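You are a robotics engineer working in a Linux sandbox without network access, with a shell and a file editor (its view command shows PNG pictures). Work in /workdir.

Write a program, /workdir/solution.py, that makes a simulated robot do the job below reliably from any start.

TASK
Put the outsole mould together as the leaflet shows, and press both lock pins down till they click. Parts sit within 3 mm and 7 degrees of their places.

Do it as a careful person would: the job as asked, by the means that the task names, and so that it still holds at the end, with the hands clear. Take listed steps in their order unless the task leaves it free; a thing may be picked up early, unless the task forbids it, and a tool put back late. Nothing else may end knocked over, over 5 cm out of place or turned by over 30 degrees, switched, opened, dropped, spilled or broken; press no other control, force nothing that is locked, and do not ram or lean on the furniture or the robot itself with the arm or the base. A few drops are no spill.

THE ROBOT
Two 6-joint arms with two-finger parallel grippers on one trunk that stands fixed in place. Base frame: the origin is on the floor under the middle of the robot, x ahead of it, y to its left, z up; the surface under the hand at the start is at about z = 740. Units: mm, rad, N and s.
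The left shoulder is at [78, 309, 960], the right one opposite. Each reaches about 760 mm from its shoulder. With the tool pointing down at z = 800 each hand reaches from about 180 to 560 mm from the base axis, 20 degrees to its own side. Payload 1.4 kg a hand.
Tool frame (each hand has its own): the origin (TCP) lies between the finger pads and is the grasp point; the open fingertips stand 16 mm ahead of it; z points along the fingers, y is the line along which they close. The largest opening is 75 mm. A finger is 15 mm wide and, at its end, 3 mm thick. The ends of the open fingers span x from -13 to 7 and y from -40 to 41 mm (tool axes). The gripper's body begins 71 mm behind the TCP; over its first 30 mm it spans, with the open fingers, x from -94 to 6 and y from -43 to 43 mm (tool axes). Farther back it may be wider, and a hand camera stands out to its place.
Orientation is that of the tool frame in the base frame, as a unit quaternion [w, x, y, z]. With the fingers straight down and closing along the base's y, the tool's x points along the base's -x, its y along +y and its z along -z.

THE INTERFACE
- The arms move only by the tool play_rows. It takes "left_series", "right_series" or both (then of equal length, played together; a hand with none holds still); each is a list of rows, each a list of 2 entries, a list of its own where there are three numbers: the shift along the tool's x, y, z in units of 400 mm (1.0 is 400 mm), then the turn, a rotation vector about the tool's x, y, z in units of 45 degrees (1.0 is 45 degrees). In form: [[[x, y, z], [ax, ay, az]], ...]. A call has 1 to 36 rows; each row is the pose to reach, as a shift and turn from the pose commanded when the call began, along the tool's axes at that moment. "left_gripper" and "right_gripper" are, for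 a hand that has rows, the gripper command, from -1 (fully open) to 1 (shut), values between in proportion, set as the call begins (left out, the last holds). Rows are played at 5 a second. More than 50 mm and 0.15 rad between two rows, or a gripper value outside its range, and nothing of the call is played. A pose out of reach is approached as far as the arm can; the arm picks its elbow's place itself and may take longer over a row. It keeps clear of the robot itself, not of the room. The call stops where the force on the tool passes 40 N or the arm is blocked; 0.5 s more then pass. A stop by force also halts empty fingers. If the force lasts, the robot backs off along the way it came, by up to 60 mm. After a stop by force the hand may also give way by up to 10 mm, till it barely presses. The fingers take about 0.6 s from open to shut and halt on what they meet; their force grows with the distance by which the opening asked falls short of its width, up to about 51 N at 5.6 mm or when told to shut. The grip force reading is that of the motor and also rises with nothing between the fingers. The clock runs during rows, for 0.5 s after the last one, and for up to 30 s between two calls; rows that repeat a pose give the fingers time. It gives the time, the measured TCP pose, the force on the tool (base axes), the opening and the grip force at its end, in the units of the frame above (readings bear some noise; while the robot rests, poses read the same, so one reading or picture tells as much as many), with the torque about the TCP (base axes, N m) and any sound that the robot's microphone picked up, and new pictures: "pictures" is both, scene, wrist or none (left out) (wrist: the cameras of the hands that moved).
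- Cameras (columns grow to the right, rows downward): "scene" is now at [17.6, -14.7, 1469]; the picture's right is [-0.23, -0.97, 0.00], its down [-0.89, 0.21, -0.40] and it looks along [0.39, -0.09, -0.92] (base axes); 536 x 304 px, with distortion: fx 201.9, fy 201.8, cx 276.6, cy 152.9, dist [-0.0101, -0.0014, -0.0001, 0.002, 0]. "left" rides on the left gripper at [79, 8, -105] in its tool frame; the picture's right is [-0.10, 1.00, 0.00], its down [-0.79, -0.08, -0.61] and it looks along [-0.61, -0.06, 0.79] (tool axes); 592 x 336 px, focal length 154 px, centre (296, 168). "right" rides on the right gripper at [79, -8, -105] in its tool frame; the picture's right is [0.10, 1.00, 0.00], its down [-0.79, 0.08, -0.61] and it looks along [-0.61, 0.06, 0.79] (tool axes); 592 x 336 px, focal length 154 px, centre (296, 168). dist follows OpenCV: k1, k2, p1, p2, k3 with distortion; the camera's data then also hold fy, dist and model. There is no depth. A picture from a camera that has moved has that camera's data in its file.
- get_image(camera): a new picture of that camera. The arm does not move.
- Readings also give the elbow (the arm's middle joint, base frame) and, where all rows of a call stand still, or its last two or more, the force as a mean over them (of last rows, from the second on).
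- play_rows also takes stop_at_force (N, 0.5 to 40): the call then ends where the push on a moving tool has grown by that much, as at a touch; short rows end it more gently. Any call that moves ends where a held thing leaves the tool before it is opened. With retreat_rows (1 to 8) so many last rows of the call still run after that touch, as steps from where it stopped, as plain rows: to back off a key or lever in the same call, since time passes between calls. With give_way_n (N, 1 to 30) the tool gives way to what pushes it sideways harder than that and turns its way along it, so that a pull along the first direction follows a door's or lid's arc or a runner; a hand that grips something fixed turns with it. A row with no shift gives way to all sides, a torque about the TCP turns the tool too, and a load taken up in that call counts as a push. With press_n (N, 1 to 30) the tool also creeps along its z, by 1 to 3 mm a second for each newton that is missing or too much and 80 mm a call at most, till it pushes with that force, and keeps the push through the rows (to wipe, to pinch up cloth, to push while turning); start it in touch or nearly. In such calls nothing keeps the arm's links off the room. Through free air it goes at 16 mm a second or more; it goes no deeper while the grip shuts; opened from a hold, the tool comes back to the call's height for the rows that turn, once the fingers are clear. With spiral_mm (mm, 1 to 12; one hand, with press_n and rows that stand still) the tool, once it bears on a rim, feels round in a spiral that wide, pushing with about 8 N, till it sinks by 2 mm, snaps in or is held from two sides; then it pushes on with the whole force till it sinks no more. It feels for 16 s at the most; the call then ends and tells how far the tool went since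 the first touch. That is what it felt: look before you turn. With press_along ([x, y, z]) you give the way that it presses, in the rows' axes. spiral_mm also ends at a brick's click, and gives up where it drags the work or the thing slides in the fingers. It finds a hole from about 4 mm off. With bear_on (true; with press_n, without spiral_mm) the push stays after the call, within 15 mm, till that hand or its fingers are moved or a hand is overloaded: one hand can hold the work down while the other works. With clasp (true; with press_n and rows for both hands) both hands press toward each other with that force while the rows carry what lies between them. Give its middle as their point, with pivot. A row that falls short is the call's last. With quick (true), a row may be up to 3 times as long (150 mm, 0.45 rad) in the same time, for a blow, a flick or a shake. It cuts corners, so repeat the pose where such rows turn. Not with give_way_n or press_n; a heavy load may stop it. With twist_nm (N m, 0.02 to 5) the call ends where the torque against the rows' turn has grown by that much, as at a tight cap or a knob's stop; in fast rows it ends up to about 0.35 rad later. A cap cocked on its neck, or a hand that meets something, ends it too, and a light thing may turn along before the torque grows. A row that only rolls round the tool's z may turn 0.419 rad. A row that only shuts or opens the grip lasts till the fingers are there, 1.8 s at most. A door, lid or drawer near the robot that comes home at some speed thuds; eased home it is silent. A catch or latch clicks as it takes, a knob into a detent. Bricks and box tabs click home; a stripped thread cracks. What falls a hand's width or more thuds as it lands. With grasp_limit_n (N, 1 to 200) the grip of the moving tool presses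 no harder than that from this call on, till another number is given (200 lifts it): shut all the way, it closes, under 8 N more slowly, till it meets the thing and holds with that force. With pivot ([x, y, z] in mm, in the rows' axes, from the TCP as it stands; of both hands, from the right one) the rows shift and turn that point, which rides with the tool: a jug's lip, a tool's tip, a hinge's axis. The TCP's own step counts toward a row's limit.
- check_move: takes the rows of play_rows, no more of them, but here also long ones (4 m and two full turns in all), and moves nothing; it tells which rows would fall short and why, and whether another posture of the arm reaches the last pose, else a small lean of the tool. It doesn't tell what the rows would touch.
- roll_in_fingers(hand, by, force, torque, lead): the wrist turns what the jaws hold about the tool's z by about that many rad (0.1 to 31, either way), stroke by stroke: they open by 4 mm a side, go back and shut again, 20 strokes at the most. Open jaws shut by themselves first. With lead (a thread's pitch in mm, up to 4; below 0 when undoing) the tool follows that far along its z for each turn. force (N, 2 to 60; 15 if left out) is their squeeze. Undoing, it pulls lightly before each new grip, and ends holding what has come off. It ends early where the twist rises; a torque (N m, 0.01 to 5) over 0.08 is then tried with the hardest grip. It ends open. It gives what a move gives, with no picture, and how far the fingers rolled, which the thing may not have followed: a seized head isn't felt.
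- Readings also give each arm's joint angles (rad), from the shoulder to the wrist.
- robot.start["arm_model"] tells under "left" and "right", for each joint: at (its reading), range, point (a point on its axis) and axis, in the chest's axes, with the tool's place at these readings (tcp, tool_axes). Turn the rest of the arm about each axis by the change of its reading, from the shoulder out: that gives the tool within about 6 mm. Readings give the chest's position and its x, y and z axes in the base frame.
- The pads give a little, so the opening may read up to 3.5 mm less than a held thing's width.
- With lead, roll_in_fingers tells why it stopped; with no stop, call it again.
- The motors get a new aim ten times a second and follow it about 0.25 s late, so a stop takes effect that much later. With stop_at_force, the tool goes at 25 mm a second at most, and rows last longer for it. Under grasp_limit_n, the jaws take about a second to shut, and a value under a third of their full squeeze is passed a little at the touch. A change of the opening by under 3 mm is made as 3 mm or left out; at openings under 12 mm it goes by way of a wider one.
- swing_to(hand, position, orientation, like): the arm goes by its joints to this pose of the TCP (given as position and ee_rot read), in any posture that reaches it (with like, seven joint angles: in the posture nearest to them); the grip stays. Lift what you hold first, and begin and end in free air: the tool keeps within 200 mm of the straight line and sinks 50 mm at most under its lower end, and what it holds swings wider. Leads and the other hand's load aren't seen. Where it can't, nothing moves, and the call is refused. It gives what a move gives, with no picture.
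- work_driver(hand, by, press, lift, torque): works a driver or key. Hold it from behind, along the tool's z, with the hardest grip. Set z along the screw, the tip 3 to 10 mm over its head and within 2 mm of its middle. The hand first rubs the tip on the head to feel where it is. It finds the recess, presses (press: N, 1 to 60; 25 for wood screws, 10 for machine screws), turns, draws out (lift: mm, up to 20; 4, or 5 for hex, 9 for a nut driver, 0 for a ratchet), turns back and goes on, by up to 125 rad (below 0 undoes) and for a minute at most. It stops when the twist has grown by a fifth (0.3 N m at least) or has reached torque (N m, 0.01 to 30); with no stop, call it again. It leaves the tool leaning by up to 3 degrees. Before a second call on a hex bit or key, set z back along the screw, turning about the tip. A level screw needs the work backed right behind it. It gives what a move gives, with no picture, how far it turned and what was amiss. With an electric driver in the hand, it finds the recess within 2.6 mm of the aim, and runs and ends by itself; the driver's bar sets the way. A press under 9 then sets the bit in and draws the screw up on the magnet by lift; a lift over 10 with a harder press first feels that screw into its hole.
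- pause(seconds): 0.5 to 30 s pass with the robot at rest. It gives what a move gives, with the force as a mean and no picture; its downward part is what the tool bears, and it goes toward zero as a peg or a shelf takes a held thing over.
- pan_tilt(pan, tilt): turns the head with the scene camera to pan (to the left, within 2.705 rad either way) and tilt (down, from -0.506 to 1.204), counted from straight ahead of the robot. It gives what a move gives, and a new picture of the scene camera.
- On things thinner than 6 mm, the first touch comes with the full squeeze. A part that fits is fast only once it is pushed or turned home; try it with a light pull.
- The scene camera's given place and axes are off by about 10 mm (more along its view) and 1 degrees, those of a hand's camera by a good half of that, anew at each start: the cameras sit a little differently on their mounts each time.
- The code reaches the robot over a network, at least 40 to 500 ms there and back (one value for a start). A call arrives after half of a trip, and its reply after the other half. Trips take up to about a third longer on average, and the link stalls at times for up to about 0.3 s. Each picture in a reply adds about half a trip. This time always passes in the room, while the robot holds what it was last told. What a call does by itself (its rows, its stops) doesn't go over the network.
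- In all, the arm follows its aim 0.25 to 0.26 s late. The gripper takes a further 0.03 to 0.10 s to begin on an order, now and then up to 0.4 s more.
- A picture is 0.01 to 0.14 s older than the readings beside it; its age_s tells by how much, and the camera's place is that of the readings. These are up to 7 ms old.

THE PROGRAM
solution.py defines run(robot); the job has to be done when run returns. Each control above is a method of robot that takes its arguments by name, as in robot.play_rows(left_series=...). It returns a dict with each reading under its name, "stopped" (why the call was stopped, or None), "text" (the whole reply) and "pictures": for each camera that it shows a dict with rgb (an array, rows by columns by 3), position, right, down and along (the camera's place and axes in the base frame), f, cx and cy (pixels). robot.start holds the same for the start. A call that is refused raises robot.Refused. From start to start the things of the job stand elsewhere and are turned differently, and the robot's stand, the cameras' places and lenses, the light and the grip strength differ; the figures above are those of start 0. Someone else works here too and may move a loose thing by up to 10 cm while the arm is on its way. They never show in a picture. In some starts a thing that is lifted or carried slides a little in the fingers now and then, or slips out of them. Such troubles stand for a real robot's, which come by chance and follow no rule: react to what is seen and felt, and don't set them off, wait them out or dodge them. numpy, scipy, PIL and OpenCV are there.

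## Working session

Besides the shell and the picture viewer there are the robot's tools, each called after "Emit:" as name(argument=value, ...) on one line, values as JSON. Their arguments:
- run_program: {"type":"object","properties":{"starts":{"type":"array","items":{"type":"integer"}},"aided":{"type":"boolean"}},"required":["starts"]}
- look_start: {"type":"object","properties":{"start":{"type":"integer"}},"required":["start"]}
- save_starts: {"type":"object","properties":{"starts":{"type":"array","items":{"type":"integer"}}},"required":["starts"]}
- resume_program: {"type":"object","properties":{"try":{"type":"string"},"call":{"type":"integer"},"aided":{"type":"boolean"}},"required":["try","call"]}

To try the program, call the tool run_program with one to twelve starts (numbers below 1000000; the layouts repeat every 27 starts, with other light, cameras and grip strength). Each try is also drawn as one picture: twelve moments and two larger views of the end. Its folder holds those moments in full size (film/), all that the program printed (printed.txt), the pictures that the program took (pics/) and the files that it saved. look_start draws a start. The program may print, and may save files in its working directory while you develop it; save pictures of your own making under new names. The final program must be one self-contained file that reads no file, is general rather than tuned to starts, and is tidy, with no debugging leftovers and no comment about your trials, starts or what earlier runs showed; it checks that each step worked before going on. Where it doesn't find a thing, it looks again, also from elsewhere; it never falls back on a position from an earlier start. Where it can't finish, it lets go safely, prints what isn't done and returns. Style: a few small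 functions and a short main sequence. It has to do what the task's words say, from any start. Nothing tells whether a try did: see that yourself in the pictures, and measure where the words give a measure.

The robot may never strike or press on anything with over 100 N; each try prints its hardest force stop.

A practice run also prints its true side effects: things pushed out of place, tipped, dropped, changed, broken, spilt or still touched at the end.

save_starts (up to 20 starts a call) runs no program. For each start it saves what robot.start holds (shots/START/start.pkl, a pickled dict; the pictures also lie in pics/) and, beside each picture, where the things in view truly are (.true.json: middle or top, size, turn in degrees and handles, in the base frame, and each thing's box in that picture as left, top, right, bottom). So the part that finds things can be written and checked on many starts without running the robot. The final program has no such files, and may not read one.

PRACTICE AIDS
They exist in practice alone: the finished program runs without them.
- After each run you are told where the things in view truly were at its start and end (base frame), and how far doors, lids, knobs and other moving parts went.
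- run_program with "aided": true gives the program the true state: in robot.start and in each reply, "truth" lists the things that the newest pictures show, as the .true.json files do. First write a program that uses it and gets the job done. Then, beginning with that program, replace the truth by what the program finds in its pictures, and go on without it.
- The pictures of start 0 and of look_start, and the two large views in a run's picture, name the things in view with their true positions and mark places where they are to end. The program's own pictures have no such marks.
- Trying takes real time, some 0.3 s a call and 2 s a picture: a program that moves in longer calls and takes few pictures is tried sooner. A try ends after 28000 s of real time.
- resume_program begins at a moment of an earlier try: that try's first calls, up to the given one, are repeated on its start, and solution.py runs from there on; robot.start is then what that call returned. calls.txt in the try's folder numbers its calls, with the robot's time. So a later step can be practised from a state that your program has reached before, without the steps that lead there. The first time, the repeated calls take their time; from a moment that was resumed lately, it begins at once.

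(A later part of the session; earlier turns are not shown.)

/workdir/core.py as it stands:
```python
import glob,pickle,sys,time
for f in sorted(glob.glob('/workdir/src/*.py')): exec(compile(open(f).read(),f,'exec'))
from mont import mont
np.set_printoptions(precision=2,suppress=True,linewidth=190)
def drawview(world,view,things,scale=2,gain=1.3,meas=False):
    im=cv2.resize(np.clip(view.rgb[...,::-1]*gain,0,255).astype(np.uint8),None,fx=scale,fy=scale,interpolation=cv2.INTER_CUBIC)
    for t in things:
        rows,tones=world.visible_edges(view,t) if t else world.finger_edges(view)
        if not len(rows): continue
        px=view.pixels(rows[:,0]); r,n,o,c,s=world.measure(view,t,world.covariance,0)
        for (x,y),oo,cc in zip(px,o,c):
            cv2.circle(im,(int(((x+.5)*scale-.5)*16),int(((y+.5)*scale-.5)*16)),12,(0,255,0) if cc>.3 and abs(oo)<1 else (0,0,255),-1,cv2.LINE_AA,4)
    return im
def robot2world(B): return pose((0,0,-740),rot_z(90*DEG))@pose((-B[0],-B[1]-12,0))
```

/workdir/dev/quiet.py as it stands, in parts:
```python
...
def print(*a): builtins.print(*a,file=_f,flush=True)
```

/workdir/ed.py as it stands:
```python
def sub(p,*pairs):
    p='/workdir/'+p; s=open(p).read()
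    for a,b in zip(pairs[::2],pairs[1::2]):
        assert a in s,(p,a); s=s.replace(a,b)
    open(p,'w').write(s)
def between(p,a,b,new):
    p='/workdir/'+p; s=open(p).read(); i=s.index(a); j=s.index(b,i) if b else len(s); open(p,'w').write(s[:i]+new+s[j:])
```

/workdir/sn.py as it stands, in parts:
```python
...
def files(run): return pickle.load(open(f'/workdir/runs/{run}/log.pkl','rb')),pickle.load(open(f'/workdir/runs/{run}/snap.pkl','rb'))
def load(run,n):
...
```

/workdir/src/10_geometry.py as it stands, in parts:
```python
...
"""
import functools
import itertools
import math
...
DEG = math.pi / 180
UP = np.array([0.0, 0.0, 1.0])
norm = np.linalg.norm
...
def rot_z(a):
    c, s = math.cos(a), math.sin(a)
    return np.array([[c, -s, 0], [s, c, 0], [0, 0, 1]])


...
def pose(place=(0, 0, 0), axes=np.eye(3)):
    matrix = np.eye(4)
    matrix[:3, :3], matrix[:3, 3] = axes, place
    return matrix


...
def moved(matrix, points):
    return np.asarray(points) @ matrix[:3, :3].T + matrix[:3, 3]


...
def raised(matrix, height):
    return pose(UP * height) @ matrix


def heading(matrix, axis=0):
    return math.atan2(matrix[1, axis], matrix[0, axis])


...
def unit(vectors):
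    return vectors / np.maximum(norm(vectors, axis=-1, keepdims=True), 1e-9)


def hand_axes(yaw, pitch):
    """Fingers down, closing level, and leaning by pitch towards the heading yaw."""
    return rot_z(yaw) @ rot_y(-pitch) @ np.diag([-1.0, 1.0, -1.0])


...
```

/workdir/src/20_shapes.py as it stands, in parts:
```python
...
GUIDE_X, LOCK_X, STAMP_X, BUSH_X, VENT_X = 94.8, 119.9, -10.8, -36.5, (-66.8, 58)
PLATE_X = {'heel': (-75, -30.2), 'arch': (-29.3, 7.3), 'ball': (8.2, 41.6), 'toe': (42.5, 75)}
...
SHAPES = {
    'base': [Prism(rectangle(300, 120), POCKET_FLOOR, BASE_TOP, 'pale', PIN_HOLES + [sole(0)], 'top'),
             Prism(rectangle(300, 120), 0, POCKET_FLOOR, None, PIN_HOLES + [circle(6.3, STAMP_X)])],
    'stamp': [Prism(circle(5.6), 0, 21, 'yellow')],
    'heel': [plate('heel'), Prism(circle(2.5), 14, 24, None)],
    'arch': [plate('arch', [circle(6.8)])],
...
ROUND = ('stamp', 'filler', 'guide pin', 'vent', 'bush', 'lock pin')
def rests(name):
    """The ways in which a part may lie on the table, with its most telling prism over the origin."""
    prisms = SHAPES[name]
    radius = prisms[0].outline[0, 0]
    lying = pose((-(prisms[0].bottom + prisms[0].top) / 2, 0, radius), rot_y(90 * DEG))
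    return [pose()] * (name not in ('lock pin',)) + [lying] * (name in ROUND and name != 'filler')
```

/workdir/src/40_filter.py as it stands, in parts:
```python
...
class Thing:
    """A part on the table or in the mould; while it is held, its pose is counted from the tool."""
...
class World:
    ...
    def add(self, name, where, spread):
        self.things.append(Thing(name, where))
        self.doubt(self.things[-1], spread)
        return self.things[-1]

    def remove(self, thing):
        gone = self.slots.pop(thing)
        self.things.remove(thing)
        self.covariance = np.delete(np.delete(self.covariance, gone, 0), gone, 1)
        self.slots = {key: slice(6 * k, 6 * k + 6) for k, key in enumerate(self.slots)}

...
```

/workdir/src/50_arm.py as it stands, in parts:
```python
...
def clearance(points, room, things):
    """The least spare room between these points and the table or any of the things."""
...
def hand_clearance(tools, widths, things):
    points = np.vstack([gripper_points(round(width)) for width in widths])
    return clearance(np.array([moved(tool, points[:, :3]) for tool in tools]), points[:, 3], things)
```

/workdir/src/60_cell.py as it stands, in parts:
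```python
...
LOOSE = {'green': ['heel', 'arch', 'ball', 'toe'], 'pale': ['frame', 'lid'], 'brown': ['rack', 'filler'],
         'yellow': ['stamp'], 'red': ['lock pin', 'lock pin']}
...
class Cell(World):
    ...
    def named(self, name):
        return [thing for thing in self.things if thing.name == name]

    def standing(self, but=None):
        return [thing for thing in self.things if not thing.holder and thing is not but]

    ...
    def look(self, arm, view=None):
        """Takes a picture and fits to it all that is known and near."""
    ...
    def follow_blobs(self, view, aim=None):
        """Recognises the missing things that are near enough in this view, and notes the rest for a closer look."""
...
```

```bash
cd /workdir && cat > src/70_plan.py <<'E'


# ---------------------------------------------------------------- choosing a grip

FINGER_CORNERS = np.array([(7, 0, 16), (-8, 0, 16), (-12.8, 0, 13), (-42.6, 0, -34)])
HANDLES = {'heel': (0, 1), 'lid': (1,)}
Grips = collections.namedtuple('Grips', 'tools widths costs')
Hold = collections.namedtuple('Hold', 'cost arm grip width start goal')


def closing_lines(prism):
    """Middle, heading, width and cost of the lines along which the fingers meet two opposite faces."""
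    loops = [prism.outline] + [hole for hole in prism.holes if np.ptp(hole) > 30]
    starts, ends = np.vstack(loops), np.vstack([np.roll(loop, -1, 0) for loop in loops])
    moments = cv2.moments(np.float32(prism.outline))
    centre = np.array([moments['m10'], moments['m01']]) / moments['m00']
    for yaw, offset in itertools.product(np.arange(0, 180, 5) * DEG, (0, -4, 4, -10, 10, -18, 18, -26, 26)):
        ahead, across = rot_z(yaw)[:2, :2].T
        before, after = (starts - centre) @ ahead - offset, (ends - centre) @ ahead - offset
        k = (before > 0) != (after > 0)
        points = starts[k] + (ends - starts)[k] * (before[k] / (before - after)[k])[:, None]
        slants = np.arcsin(np.abs(unit((ends - starts)[k]) @ across)) / DEG
        order = np.argsort(points @ across)
        for first, second in {(0, 1), (len(order) - 2, len(order) - 1), (0, len(order) - 1)} if k.any() else ():
            pair = order[[first, second]]
            middle, width = points[pair].mean(0), norm(np.diff(points[pair], axis=0))
            if slants[pair].max() < 16 and width < 64:
                yield middle, yaw, width, np.square(slants[pair] / 10).sum() + norm(middle - centre) / 15


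@functools.lru_cache(maxsize=None)
def grips(name):
    """All the ways to hold a part, as poses of the tool in its frame."""
    found = []
    for prism in [SHAPES[name][k] for k in HANDLES.get(name, (0,))]:
        lines = [((0, 0), 0, 2 * prism.outline[0, 0], 0)] if name in ROUND else closing_lines(prism)
        overlaps = [overlap for overlap in (6.5, 8.3, 10.5, 14, 18) if overlap < prism.top - prism.bottom - 1.5][-3:]
        for (middle, yaw, width, cost), pitch in itertools.product(lines, np.arange(-45, 56, 5) * DEG):
            for turn, overlap in itertools.product((0,) if name in ROUND else (0, math.pi), overlaps):
                axes = hand_axes(yaw + turn, pitch)
                corners = FINGER_CORNERS @ axes.T
                place = np.r_[middle - (axes @ (-1, 0, 16 - overlap / 2))[:2], prism.top - overlap - corners[:, 2].min()]
                found.append((pose(place, axes), width, cost + 15 / overlap))
        if name in ROUND:
            for pitch, pad in itertools.product(np.arange(40, 141, 5) * DEG, ((1, 0, 13), (-4, 0, 12), (-1, 0, 9.5))):
                for axes in (hand_axes(0, pitch), hand_axes(0, -pitch)):
                    place = UP * max((prism.bottom + prism.top) / 2, prism.top - 12) - axes @ pad
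                    found.append((pose(place, axes), lines[0][2], 2 + pad[2] / 5))
    return Grips(*(np.array(column) for column in zip(*found)))


class Site:
    """What it costs each arm to hold a thing at one place with each grip and each turn of a round part.

    Collisions are looked for only when a way is about to be chosen.
    """

    def __init__(self, cell, thing, where, rise, slack):
        self.arms, self.grips, self.rise, self.slack = cell.arms, grips(thing.name), rise, slack
        self.stand_in, self.others = Thing(thing.name, where), cell.standing(but=thing)
        spins = np.arange(0, 360, 15) * DEG if thing.name in ROUND else [0]
        self.poses = np.array([where @ pose(axes=rot_z(spin)) for spin in spins])
        self.tools = self.poses @ self.grips.tools[:, None]
        pitch = np.arctan2(-self.tools[..., 2, 0], -self.tools[..., 2, 2]) / DEG
        usable = (np.abs(self.tools[..., 2, 1]) < 0.15) & (np.abs(pitch - 5) < 62)
        self.costs = np.full((len(self.arms), *usable.shape), np.inf)
        self.checked = set()
        for costs, arm in zip(self.costs, self.arms):
            strain = np.maximum(arm.strain(self.tools[usable]), arm.strain(raised(self.tools[usable], rise + 10)))
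            costs[usable] = strain + (pitch[usable] / 30) ** 2

    def best_pose(self, arm, grip):
        return self.poses[self.costs[arm, grip].argmin()]

    def is_free(self, arm, grip):
        spin = self.costs[arm, grip].argmin()
        if (grip, spin) not in self.checked:
            self.checked.add((grip, spin))
            self.stand_in.pose = self.poses[spin]
            tools = [raised(self.tools[grip, spin], height) for height in (0, 10, 20, 35)]
            if hand_clearance(tools, {self.grips.widths[grip] + self.slack}, self.others + [self.stand_in]) < 0:
                self.costs[:, grip, spin] = np.inf
        return self.costs[arm, grip, spin] < np.inf


def hold_costs(start, goal):
    return start.costs.min(2) + goal.costs.min(2) + start.grips.costs


def best_hold(start, goal):
    """The best arm and grip that serve at both sites, or None."""
    while True:
        costs = hold_costs(start, goal)
        arm, grip = np.unravel_index(costs.argmin(), costs.shape)
        if costs[arm, grip] == np.inf:
            return None
        if start.is_free(arm, grip) and goal.is_free(arm, grip):
            return Hold(costs[arm, grip], start.arms[arm], start.grips.tools[grip], start.grips.widths[grip],
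                        start.best_pose(arm, grip), goal.best_pose(arm, grip))


def best_stopover(start, stopovers, goal):
    """The cost of going by the best of these sites, and the hold for the first leg."""
    def bound(site):
        return hold_costs(start, site).min() + hold_costs(site, goal).min()

    best = (np.inf, None)
    for site in sorted(stopovers, key=bound):
        if bound(site) < best[0] - 0.5:
            second = best_hold(site, goal)
            first = second and best_hold(start, site)
            if first and first.cost + second.cost < best[0]:
                best = (first.cost + second.cost, first)
    return best


def free_spots(cell, thing):
    """Poses in which the thing could be put down on the table with room round it."""
    rest = rests(thing.name)[-1 if thing.name in ('guide pin', 'vent', 'bush') else 0]
    turns = [0] if thing.name in ROUND and rest[2, 2] > 0.5 else np.arange(0, 360, 30) * DEG
    for x, y, turn in itertools.product(range(-280, 281, 70), (-220, -165, -110, -40), turns):
        where = pose((x, y, 0), rot_z(turn)) @ rest
        corners = moved(where, thing.corners)
        if corners[:, 1].min() > -255 and clearance(corners * (1, 1, 0) + 20 * UP, np.array(19), cell.standing(thing)) > 0:
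            yield where
E
python3 - <<'E'
import sys; sys.path.insert(0,'/workdir')
from ed import *
sub('src/10_geometry.py',"import functools\n","import collections\nimport functools\n")
E
cat > t12.py <<'E'
from sn import *
import json
GOALS=[('stamp',(STAMP_X,0,17),7)]+[(n,(np.mean(PLATE_X[n]),0,24),14) for n in('arch','heel','ball','toe')]+[('filler',(-52.6,0,38),10),('guide pin',(GUIDE_X,0,8),20),('guide pin',(-GUIDE_X,0,8),20),('frame',(0,0,28),36),('lid',(0,0,50),14),('vent',(VENT_X[1],0,51),7),('vent',(VENT_X[0],0,51),7),('bush',(BUSH_X,0,51),7),('lock pin',(LOCK_X,0,13),45),('lock pin',(-LOCK_X,0,13),45)]
def pitch(T): return round(math.atan2(-T[2,0],-T[2,2])/DEG)
def desc(h): return '-' if not h else f'{h.arm.name[0]} c{h.cost:.1f} w{h.width:.0f} p{pitch(h.start@h.grip)}/{pitch(h.goal@h.grip)} y{heading(-h.start@h.grip)/DEG:.0f}/{heading(-h.goal@h.grip)/DEG:.0f}'
if __name__=='__main__':
  for n in 'stamp arch heel ball toe filler frame lid vent bush'.split()+['lock pin','guide pin']: print(n,len(grips(n).costs),end='; ')
  for run in sys.argv[1:]:
    c,a,v=load(run,max(files(run)[1])); c.look(a,v); 
    c.missing=[n for ns in LOOSE.values() for n in ns]
    for t in c.things:
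        if t.name in c.missing: c.missing.remove(t.name)
    c.follow_blobs(v); done=[]; print('\n',run)
    for name,p,rise in GOALS:
        t=[x for x in c.named(name) if x not in done]
        if not t: continue
        t=t[0]; done.append(t); t0=time.time(); G=pose(p)
        s,g=Site(c,t,t.pose,20,12),Site(c,t,G,rise,6); h=best_hold(s,g); t1=time.time(); r=''
        if not h or h.cost>9:
            sp=[pose((-p[0] if name=='guide pin' else VENT_X[0],0,p[2]))] if name in('guide pin','vent') else list(free_spots(c,t))
            cost,f=best_stopover(s,[Site(c,t,w,10,12) for w in sp],g); r=f'relay {len(sp)} {cost:.1f} {desc(f)} {f and np.round(f.goal[:2,3])}'
            if f: r+=' then '+desc(best_hold(Site(c,t,f.goal,20,12),g))
        print(name,desc(h),r,f'{t1-t0:.1f}s {time.time()-t1:.1f}s'); t.pose=G
E
python3 t12.py 015_start0 015_start9 015_start13
```

```text
stamp 189; arch 7812; heel 9072; ball 9954; toe 2772; filler 168; frame 19152; lid 6174; vent 189; bush 189; lock pin 189; guide pin 189; 
 015_start0
stamp r c4.5 w11 p25/25 y105/120  0.1s 0.0s
arch r c6.0 w37 p20/20 y-175/90  0.0s 0.0s
heel r c5.5 w5 p25/25 y109/95  0.1s 0.0s
ball r c6.5 w59 p15/15 y141/165  1.2s 0.0s
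toe r c10.1 w57 p5/5 y60/-5 relay 139 12.8 r c4.5 w32 p5/5 y150/55 [ 280. -110.] then r c8.3 w57 p10/10 y145/175 1.3s 1.4s
filler r c4.2 w24 p20/20 y105/120  0.0s 0.0s
guide pin l c7.8 w10 p50/50 y60/45  0.0s 0.0s
guide pin l c3.3 w10 p20/20 y75/60  0.0s 0.0s
frame r c6.3 w7 p10/10 y178/165  0.2s 0.0s
lid l c8.6 w13 p45/45 y97/5  0.1s 0.0s
vent r c5.5 w13 p35/35 y150/105  0.0s 0.0s
vent l c4.2 w13 p25/25 y75/60  0.0s 0.0s
bush l c4.5 w24 p30/30 y75/30  0.0s 0.0s
lock pin - relay 288 17.7 l c9.9 w20 p40/40 y63/30 [  95. -246.] then r c7.9 w20 p-35/55 y30/105 0.0s 1.0s
lock pin - relay 288 inf - None 0.0s 0.9s

 015_start9
stamp - relay 16 inf - None 0.2s 0.1s
arch r c6.6 w37 p30/30 y154/90  0.1s 0.0s
heel r c5.7 w5 p30/30 y91/120  0.1s 0.0s
ball r c6.2 w59 p25/25 y61/175  0.2s 0.0s
toe r c7.6 w57 p20/20 y94/175  0.2s 0.0s
filler l c4.1 w24 p20/20 y30/60  0.0s 0.0s
guide pin l c4.8 w10 p35/35 y90/45  0.0s 0.0s
guide pin l c3.3 w10 p20/20 y90/60  0.0s 0.0s
frame r c6.2 w7 p20/20 y165/165  0.2s 0.0s
lid l c6.3 w13 p35/35 y100/5  0.0s 0.0s
vent l c4.9 w13 p30/30 y90/60  0.0s 0.0s
vent l c3.4 w13 p15/15 y90/60  0.0s 0.0s
bush l c3.6 w24 p20/20 y90/90  0.0s 0.0s
lock pin - relay 281 inf - None 0.1s 1.0s
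lock pin l c9.8 w20 p-35/55 y-42/75 relay 288 13.8 l c5.7 w20 p0/0 y138/30 [ 115. -194.] then r c8.1 w20 p-35/55 y-150/135 0.0s 0.9s

 015_start13
stamp r c3.5 w11 p20/20 y90/135  0.1s 0.0s
arch r c7.2 w37 p20/20 y-146/90  0.0s 0.0s
heel r c9.7 w5 p35/35 y158/80 relay 156 9.2 r c4.5 w43 p20/20 y78/90 [ 140. -110.] then l c4.8 w43 p0/0 y90/0 0.1s 3.5s
ball r c11.7 w60 p-20/-20 y127/10 relay 187 8.3 r c3.4 w59 p0/0 y112/85 [ 140. -110.] then l c4.9 w59 p5/5 y85/-5 2.5s 5.2s
toe - relay 195 10.5 r c3.8 w32 p15/15 y100/125 [ 140. -110.] then l c6.7 w57 p5/5 y25/-5 1.8s 2.0s
filler r c4.4 w24 p25/25 y105/135  0.0s 0.0s
guide pin l c2.5 w10 p15/15 y105/45  0.0s 0.0s
guide pin l c2.1 w10 p5/5 y105/75  0.0s 0.0s
frame r c5.4 w7 p15/15 y147/165  0.2s 0.0s
lid l c6.6 w13 p-5/-5 y74/175  0.0s 0.0s
vent l c3.1 w13 p10/10 y105/45  0.0s 0.0s
vent l c2.7 w13 p0/0 y105/60  0.0s 0.0s
bush l c2.5 w24 p0/0 y105/90  0.0s 0.0s
lock pin - relay 288 inf - None 0.0s 1.4s
lock pin - relay 288 13.1 l c5.6 w20 p0/0 y-170/90 [-210. -218.] then l c7.5 w20 p-35/55 y90/75 0.1s 1.3s
```

```bash
cd /workdir && ls && wc -l src/*.py dev/*.py && cat mk.sh && cat src/00*.py src/10*.py src/20*.py
```

```text
__pycache__
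cal1.py
cal2.py
cal3.py
core.py
dev
ed.py
fing.py
fitbase.py
kin.py
mk.sh
mont.py
ortho.py
pics
pl.py
rect.py
rp.py
runs
shots
sn.py
solution.py
src
start0
t1.py
t10.py
t11.py
t12.py
t2.py
t3.py
t4.py
t5.py
t6.py
t7.py
t8.py
t9.py
trk.py
v
  152 src/10_geometry.py
  173 src/20_shapes.py
  179 src/30_vision.py
  267 src/40_filter.py
  115 src/50_arm.py
  201 src/60_cell.py
  125 src/70_plan.py
   32 dev/base0.py
   73 dev/base1.py
   14 dev/e1.py
   25 dev/e2.py
   18 dev/e3.py
    9 dev/e4.py
   84 dev/hook.py
    2 dev/quiet.py
 1469 total
#!/bin/bash
cd /workdir; cat src/*.py dev/hook.py "$@" > solution.py; python3 -m py_compile solution.py
"""Assembles the outsole mould as its leaflet shows and presses both lock pins home.

All places are in the mould's frame: the origin lies on the table under the middle of the base,
x runs from heel to toe, y away from the robot and z up. Units are mm and rad.

The hand cameras are the only measure of place. Known shapes are fitted to the edges in every
picture, and one Kalman filter keeps both the parts' poses and the errors of each arm.
"""
import collections
import functools
import itertools
import math

import cv2
import numpy as np
from scipy.interpolate import CubicSpline
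from scipy.spatial.transform import Rotation

DEG = math.pi / 180
UP = np.array([0.0, 0.0, 1.0])
norm = np.linalg.norm


class Trouble(Exception):
    """A step did not work."""


# ---------------------------------------------------------------- geometry

def rot_x(a):
    c, s = math.cos(a), math.sin(a)
    return np.array([[1, 0, 0], [0, c, -s], [0, s, c]])


def rot_y(a):
    c, s = math.cos(a), math.sin(a)
    return np.array([[c, 0, s], [0, 1, 0], [-s, 0, c]])


def rot_z(a):
    c, s = math.cos(a), math.sin(a)
    return np.array([[c, -s, 0], [s, c, 0], [0, 0, 1]])


def rotation(vector):
    return cv2.Rodrigues(np.array(vector, float))[0]


def rotation_vector(matrix):
    return Rotation.from_matrix(matrix).as_rotvec()


def pose(place=(0, 0, 0), axes=np.eye(3)):
    matrix = np.eye(4)
    matrix[:3, :3], matrix[:3, 3] = axes, place
    return matrix


def inverse(matrix):
    return pose(-matrix[:3, :3].T @ matrix[:3, 3], matrix[:3, :3].T)


def moved(matrix, points):
    return np.asarray(points) @ matrix[:3, :3].T + matrix[:3, 3]


def nudged(matrix, twist):
    """The pose shifted by twist[:3] and turned about its own origin by twist[3:]."""
    return pose(matrix[:3, 3] + twist[:3], rotation(twist[3:]) @ matrix[:3, :3])


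def twist_between(start, end):
    return np.r_[end[:3, 3] - start[:3, 3], rotation_vector(end[:3, :3] @ start[:3, :3].T)]


def carried_twist(frame, other):
    """The matrix that gives the twist of another frame which rides on the first."""
    matrix = np.eye(6)
    matrix[:3, 3:] = np.cross(np.eye(3), other[:3, 3] - frame[:3, 3]).T
    return matrix


def raised(matrix, height):
    return pose(UP * height) @ matrix


def heading(matrix, axis=0):
    return math.atan2(matrix[1, axis], matrix[0, axis])


def wrapped(angle):
    return (angle + math.pi) % (2 * math.pi) - math.pi


def unit(vectors):
    return vectors / np.maximum(norm(vectors, axis=-1, keepdims=True), 1e-9)


def hand_axes(yaw, pitch):
    """Fingers down, closing level, and leaning by pitch towards the heading yaw."""
    return rot_z(yaw) @ rot_y(-pitch) @ np.diag([-1.0, 1.0, -1.0])


# ---------------------------------------------------------------- arm kinematics

JOINTS = [(rot_z, 2, (20, 0, 0)), (rot_y, 1, (0, 0, 264)), (rot_y, 1, (245, 0, 60)),
          (rot_y, 1, (74, 0, 0)), (rot_z, 2, (35.3, 0, 0)), (rot_x, 0, (131, 0, -44))]
FLANGE = rot_y(90 * DEG)
JOINT_LOW = np.array([-1.5, -0.3, -1.15, -1.535, -1.535, -2.059])
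JOINT_HIGH = np.array([1.5, 2.059, 1.483, 1.535, 1.535, 2.059])


def chain(angles):
    """The tool's pose from the shoulder, and each joint's axis and a point on it."""
    place, axes, pivots, spindles = np.zeros(3), np.eye(3), [], []
    for angle, (turn, axis, link) in zip(angles, JOINTS):
        pivots.append(place)
        spindles.append(axes[:, axis])
        axes = axes @ turn(angle)
        place = place + axes @ link
    return pose(place, axes @ FLANGE), np.array(spindles), np.array(pivots)


def jacobian(angles):
    tool, spindles, pivots = chain(angles)
    return np.vstack([np.cross(spindles, tool[:3, 3] - pivots).T, spindles.T])


def joint_angles(tools):
    """The joint angles for tool poses given from the shoulder; the arm is stretched if they are too far."""
    x, y, up = np.moveaxis(tools[..., :3, 3] - tools[..., :3, :3] @ (44, 0, 166.3), -1, 0)
    swing, axes = np.arctan2(y, x), tools[..., :3, :3] @ FLANGE.T
    cos, sin = np.cos(swing)[..., None], np.sin(swing)[..., None]
    ahead, across = cos * axes[..., 0, :] + sin * axes[..., 1, :], cos * axes[..., 1, :] - sin * axes[..., 0, :]
    dip = np.arctan2(-axes[..., 2, 0], ahead[..., 0])
    out, up = np.hypot(x, y) - 20 - 74 * np.cos(dip), up + 74 * np.sin(dip)
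    forearm = math.hypot(245, 60)
    cosine = (out ** 2 + up ** 2 - 264 ** 2 - forearm ** 2) / (2 * 264 * forearm)
    bend = np.arccos(np.clip(cosine, -1, 1))
    shoulder = np.arctan2(out, up) - np.arctan2(forearm * np.sin(bend), 264 + forearm * cosine)
    elbow = bend - math.atan2(245, 60)
    return np.stack([swing, shoulder, elbow, dip - shoulder - elbow, np.arcsin(np.clip(across[..., 0], -1, 1)),
                     np.arctan2(-across[..., 2], across[..., 1])], -1)


def gravity_torques(angles):
    """Roughly what the arm's own weight asks of each joint, in N m."""
    tool, spindles, pivots = chain(angles)
    centres = np.vstack([(pivots[1:4] + pivots[2:5]) / 2, pivots[4], moved(tool, (-35, 0, -90))])
    weights = np.array([14.4, 9.6, 4.6, 3.9, 7.8])[:, None] * -UP / 1000
    return np.array([0] + [np.cross(centres[j - 1:] - pivots[j], weights[j - 1:]).sum(0) @ spindles[j]
                           for j in range(1, 6)])


# ---------------------------------------------------------------- shapes

def circle(radius, x=0.0, y=0.0):
    angles = np.linspace(0, 2 * math.pi, int(12 + 1.5 * radius), endpoint=False)
    radius /= math.cos(angles[1] / 2)
    return np.c_[x + radius * np.cos(angles), y + radius * np.sin(angles)]


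def rectangle(length, width, x=0.0, y=0.0):
    return np.array([[-1, -1], [1, -1], [1, 1], [-1, 1]]) * (length / 2, width / 2) + (x, y)


def subdivided(outline, step):
    ends = np.roll(outline, -1, 0)
    return np.vstack([np.linspace(a, b, int(norm(b - a) / step) + 1, endpoint=False)
                      for a, b in zip(outline, ends)])


class Prism:
    """An upright slab: a counter-clockwise outline with holes, between two heights.

    tone names its colour, and shows tells whether its whole silhouette or only its top stands out.
    """

    def __init__(self, outline, bottom, top, tone, holes=(), shows='silhouette'):
        self.outline = subdivided(outline, 5)
        self.holes = [subdivided(hole[::-1], 5) for hole in holes]
        self.bottom, self.top, self.tone, self.shows = bottom, top, tone, shows
        self.corner = outline.min(0) - 4
        solid = np.zeros(np.ceil((outline.max(0) + 4 - self.corner) * 4).astype(int)[::-1], np.uint8)
        loops = [np.round((loop - self.corner) * 64).astype(np.int32) for loop in [outline, *holes]]
        cv2.fillPoly(solid, loops, 1, shift=4)
        self.field = (cv2.distanceTransform(1 - solid, cv2.DIST_L2, 5)
                      - cv2.distanceTransform(solid, cv2.DIST_L2, 5)) / 4

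    def distance(self, points):
        """How far the points lie outside the slab; below zero inside it."""
        cells = (points[..., :2] - self.corner) * 4
        inside = np.clip(cells, 0, np.array(self.field.shape[::-1]) - 1)
        column, row = np.moveaxis(np.round(inside).astype(int), -1, 0)
        beside = self.field[row, column] + norm(cells - inside, axis=-1) / 4
        over = np.maximum(points[..., 2] - self.top, self.bottom - points[..., 2])
        return np.where(np.minimum(beside, over) > 0, np.hypot(beside, over), np.maximum(beside, over))

    def hides(self, points, eye):
        """Which of the points this slab hides from the eye."""
        rays = eye - points
        low = np.r_[self.outline.min(0), self.bottom]
        high = np.r_[self.outline.max(0), self.top]
        crossings = (np.array([low, high])[:, None] - points) / np.where(np.abs(rays) < 1e-6, 1e-6, rays)
        enter, leave = np.maximum(crossings.min(0).max(1), 0), np.minimum(crossings.max(0).min(1), 1)
        hidden = enter < leave
        steps = np.linspace(enter[hidden], leave[hidden], 14)[1:-1, :, None]
        hidden[hidden] = (self.distance(points[hidden] + steps * rays[hidden]) < -0.7).any(0)
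        return hidden

    def edges(self, eye):
        """Points on the edges that the eye may see, with each edge's direction and outer side."""
        found = []
        for loop in [self.outline] + self.holes * int(eye[2] > self.top):
            ends = np.roll(loop, -1, 0)
            middles, along = (loop + ends) / 2, np.c_[unit(ends - loop), np.zeros(len(loop))]
            outward = np.cross(along, UP)
            facing = ((eye[:2] - middles) * outward[:, :2]).sum(1) > 0
            top = np.hstack([middles, np.full((len(loop), 1), self.top), along, outward])
            if loop is not self.outline:
                found.append(np.c_[top, np.ones(len(top))])
                continue
            if self.shows == 'top':
                rim = top[np.full(len(top), eye[2] > self.top)]
            else:
                top[:, 8] = 1
                bottom = np.hstack([middles, np.full((len(loop), 1), self.bottom), along, outward - UP])
                corners = np.flatnonzero(facing != np.roll(facing, 1))
                sides = [[*loop[k], z, *UP, *(outward[k] + outward[k - 1])] for k in corners
                         for z in np.arange(self.bottom + 1.5, self.top - 1, 3)]
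                rim = np.vstack([top[facing != (eye[2] > self.top)], bottom[facing != (eye[2] < self.bottom)],
                                 np.reshape(sides, (-1, 9))])
            found.append(np.c_[rim, np.zeros(len(rim))])
        return np.vstack(found)


def corner_points(prisms):
    return np.vstack([np.c_[prism.outline, np.full(len(prism.outline), z)]
                      for prism in prisms for z in (prism.bottom, prism.top)])


SOLE = np.array([
    (-75.8, 0), (-74.5, -7.5), (-70, -14.7), (-61.7, -20), (-50, -22.2), (-35, -21.8), (-20, -21.2),
    (-5, -22.3), (10, -25.8), (25, -29.7), (38, -30.8), (50, -30), (60, -27), (70, -19), (74.7, -10.8),
    (75.8, -3.3), (74.7, 4), (70, 13), (60, 22), (50, 27), (40, 29.5), (30, 30.3), (18.3, 29.7),
    (5, 27.3), (-10, 24.3), (-25, 23), (-35, 22.4), (-45, 22.6), (-55, 21.8), (-63.3, 18.8), (-70, 14.2),
    (-74.2, 7.5)])


def sole(grown):
    """The pocket's outline, grown by a margin."""
    loop = np.vstack([SOLE, SOLE[0]])
    lengths = np.r_[0, np.cumsum(norm(np.diff(loop, axis=0), axis=1))]
    curve = CubicSpline(lengths, loop, bc_type='periodic')
    steps = np.linspace(0, lengths[-1], 110, endpoint=False)
    return curve(steps) + grown * unit(curve(steps, 1))[:, ::-1] * (1, -1)


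def cut(outline, start, end):
    """The part of an outline between two values of x."""
    for limit, side in ((start, 1), (end, -1)):
        kept = []
        for a, b in zip(outline, np.roll(outline, -1, 0)):
            if side * (a[0] - limit) >= 0:
                kept.append(a)
            if (a[0] - limit) * (b[0] - limit) < 0:
                kept.append(a + (b - a) * (limit - a[0]) / (b[0] - a[0]))
        outline = np.array(kept)
    return outline


def eared_sole():
    """The outline of frame and lid: the sole with an ear for the pins at each end."""
    rim, ear = sole(7.4), 12.6
    angles = np.linspace(-90, 90, 11) * DEG
    tip = np.c_[120 + ear * np.cos(angles), ear * np.sin(angles)]
    near = cut(rim[:, ::-1], -99, -ear)[:, ::-1]
    far = cut(rim[:, ::-1], ear, 99)[:, ::-1]
    near, far = np.roll(near, -near[:, 0].argmin(), 0), np.roll(far, -far[:, 0].argmax(), 0)
    return np.vstack([near, tip, far, -tip])


BASE_TOP, POCKET_FLOOR, LID_TOP, RACK_TOP = 28, 24, 58, 34
GUIDE_X, LOCK_X, STAMP_X, BUSH_X, VENT_X = 94.8, 119.9, -10.8, -36.5, (-66.8, 58)
PLATE_X = {'heel': (-75, -30.2), 'arch': (-29.3, 7.3), 'ball': (8.2, 41.6), 'toe': (42.5, 75)}
RACK_SEATS = {'vent': (-129, -95), 'bush': (-55,), 'guide pin': (79, 119)}


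def plate(name, holes=()):
    outline = cut(sole(-0.9), *PLATE_X[name])
    return Prism(outline - (np.mean(PLATE_X[name]), 0), 0, 14, 'green', holes)


PIN_HOLES = [circle(radius, side * x) for radius, x in ((5, GUIDE_X), (4, LOCK_X)) for side in (-1, 1)]
LID_HOLES = [circle(5.3, BUSH_X)] + [circle(3.6, x) for x in VENT_X]
SHAPES = {
    'base': [Prism(rectangle(300, 120), POCKET_FLOOR, BASE_TOP, 'pale', PIN_HOLES + [sole(0)], 'top'),
             Prism(rectangle(300, 120), 0, POCKET_FLOOR, None, PIN_HOLES + [circle(6.3, STAMP_X)])],
    'stamp': [Prism(circle(5.6), 0, 21, 'yellow')],
    'heel': [plate('heel'), Prism(circle(2.5), 14, 24, None)],
    'arch': [plate('arch', [circle(6.8)])],
    'ball': [plate('ball')],
    'toe': [plate('toe')],
    'filler': [Prism(circle(12), 0, 10, 'brown', [circle(3.2)])],
    'frame': [Prism(eared_sole(), 0, 22, 'pale', PIN_HOLES + [sole(0)], 'top')],
    'lid': [Prism(eared_sole(), 0, 8, 'pale', PIN_HOLES + LID_HOLES, 'top'),
            Prism(rectangle(36, 12.5, 4.2), 8, 30, 'dark')],
    'rack': [Prism(rectangle(300, 36), 0, RACK_TOP, 'brown', [circle(4, -9), circle(4, 37)])],
    'leaflet foot': [Prism(rectangle(365, 30, y=15), 0, 0.1, 'paper', shows='top')],
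    'leaflet': [Prism(rectangle(390, 290, y=145), -20, 0, None)],
    'next workplace': [Prism(rectangle(200, 600), 0, 45, None)],
    'guide pin': [Prism(circle(4.9), 0, 55, 'steel')],
    'vent': [Prism(circle(6.5), 7, 19.5, 'copper'), Prism(circle(3.1), 0, 7, None)],
    'bush': [Prism(circle(12), 7, 25.5, 'yellow'), Prism(circle(4.8), 0, 7, None)],
    'lock pin': [Prism(circle(10), 45, 60, 'red'), Prism(circle(3.4), 0.5, 45, 'steel')],
}
ROUND = ('stamp', 'filler', 'guide pin', 'vent', 'bush', 'lock pin')


def rests(name):
    """The ways in which a part may lie on the table, with its most telling prism over the origin."""
    prisms = SHAPES[name]
    radius = prisms[0].outline[0, 0]
    lying = pose((-(prisms[0].bottom + prisms[0].top) / 2, 0, radius), rot_y(90 * DEG))
    return [pose()] * (name not in ('lock pin',)) + [lying] * (name in ROUND and name != 'filler')cat: 'src/00*.py': No such file or directory
```

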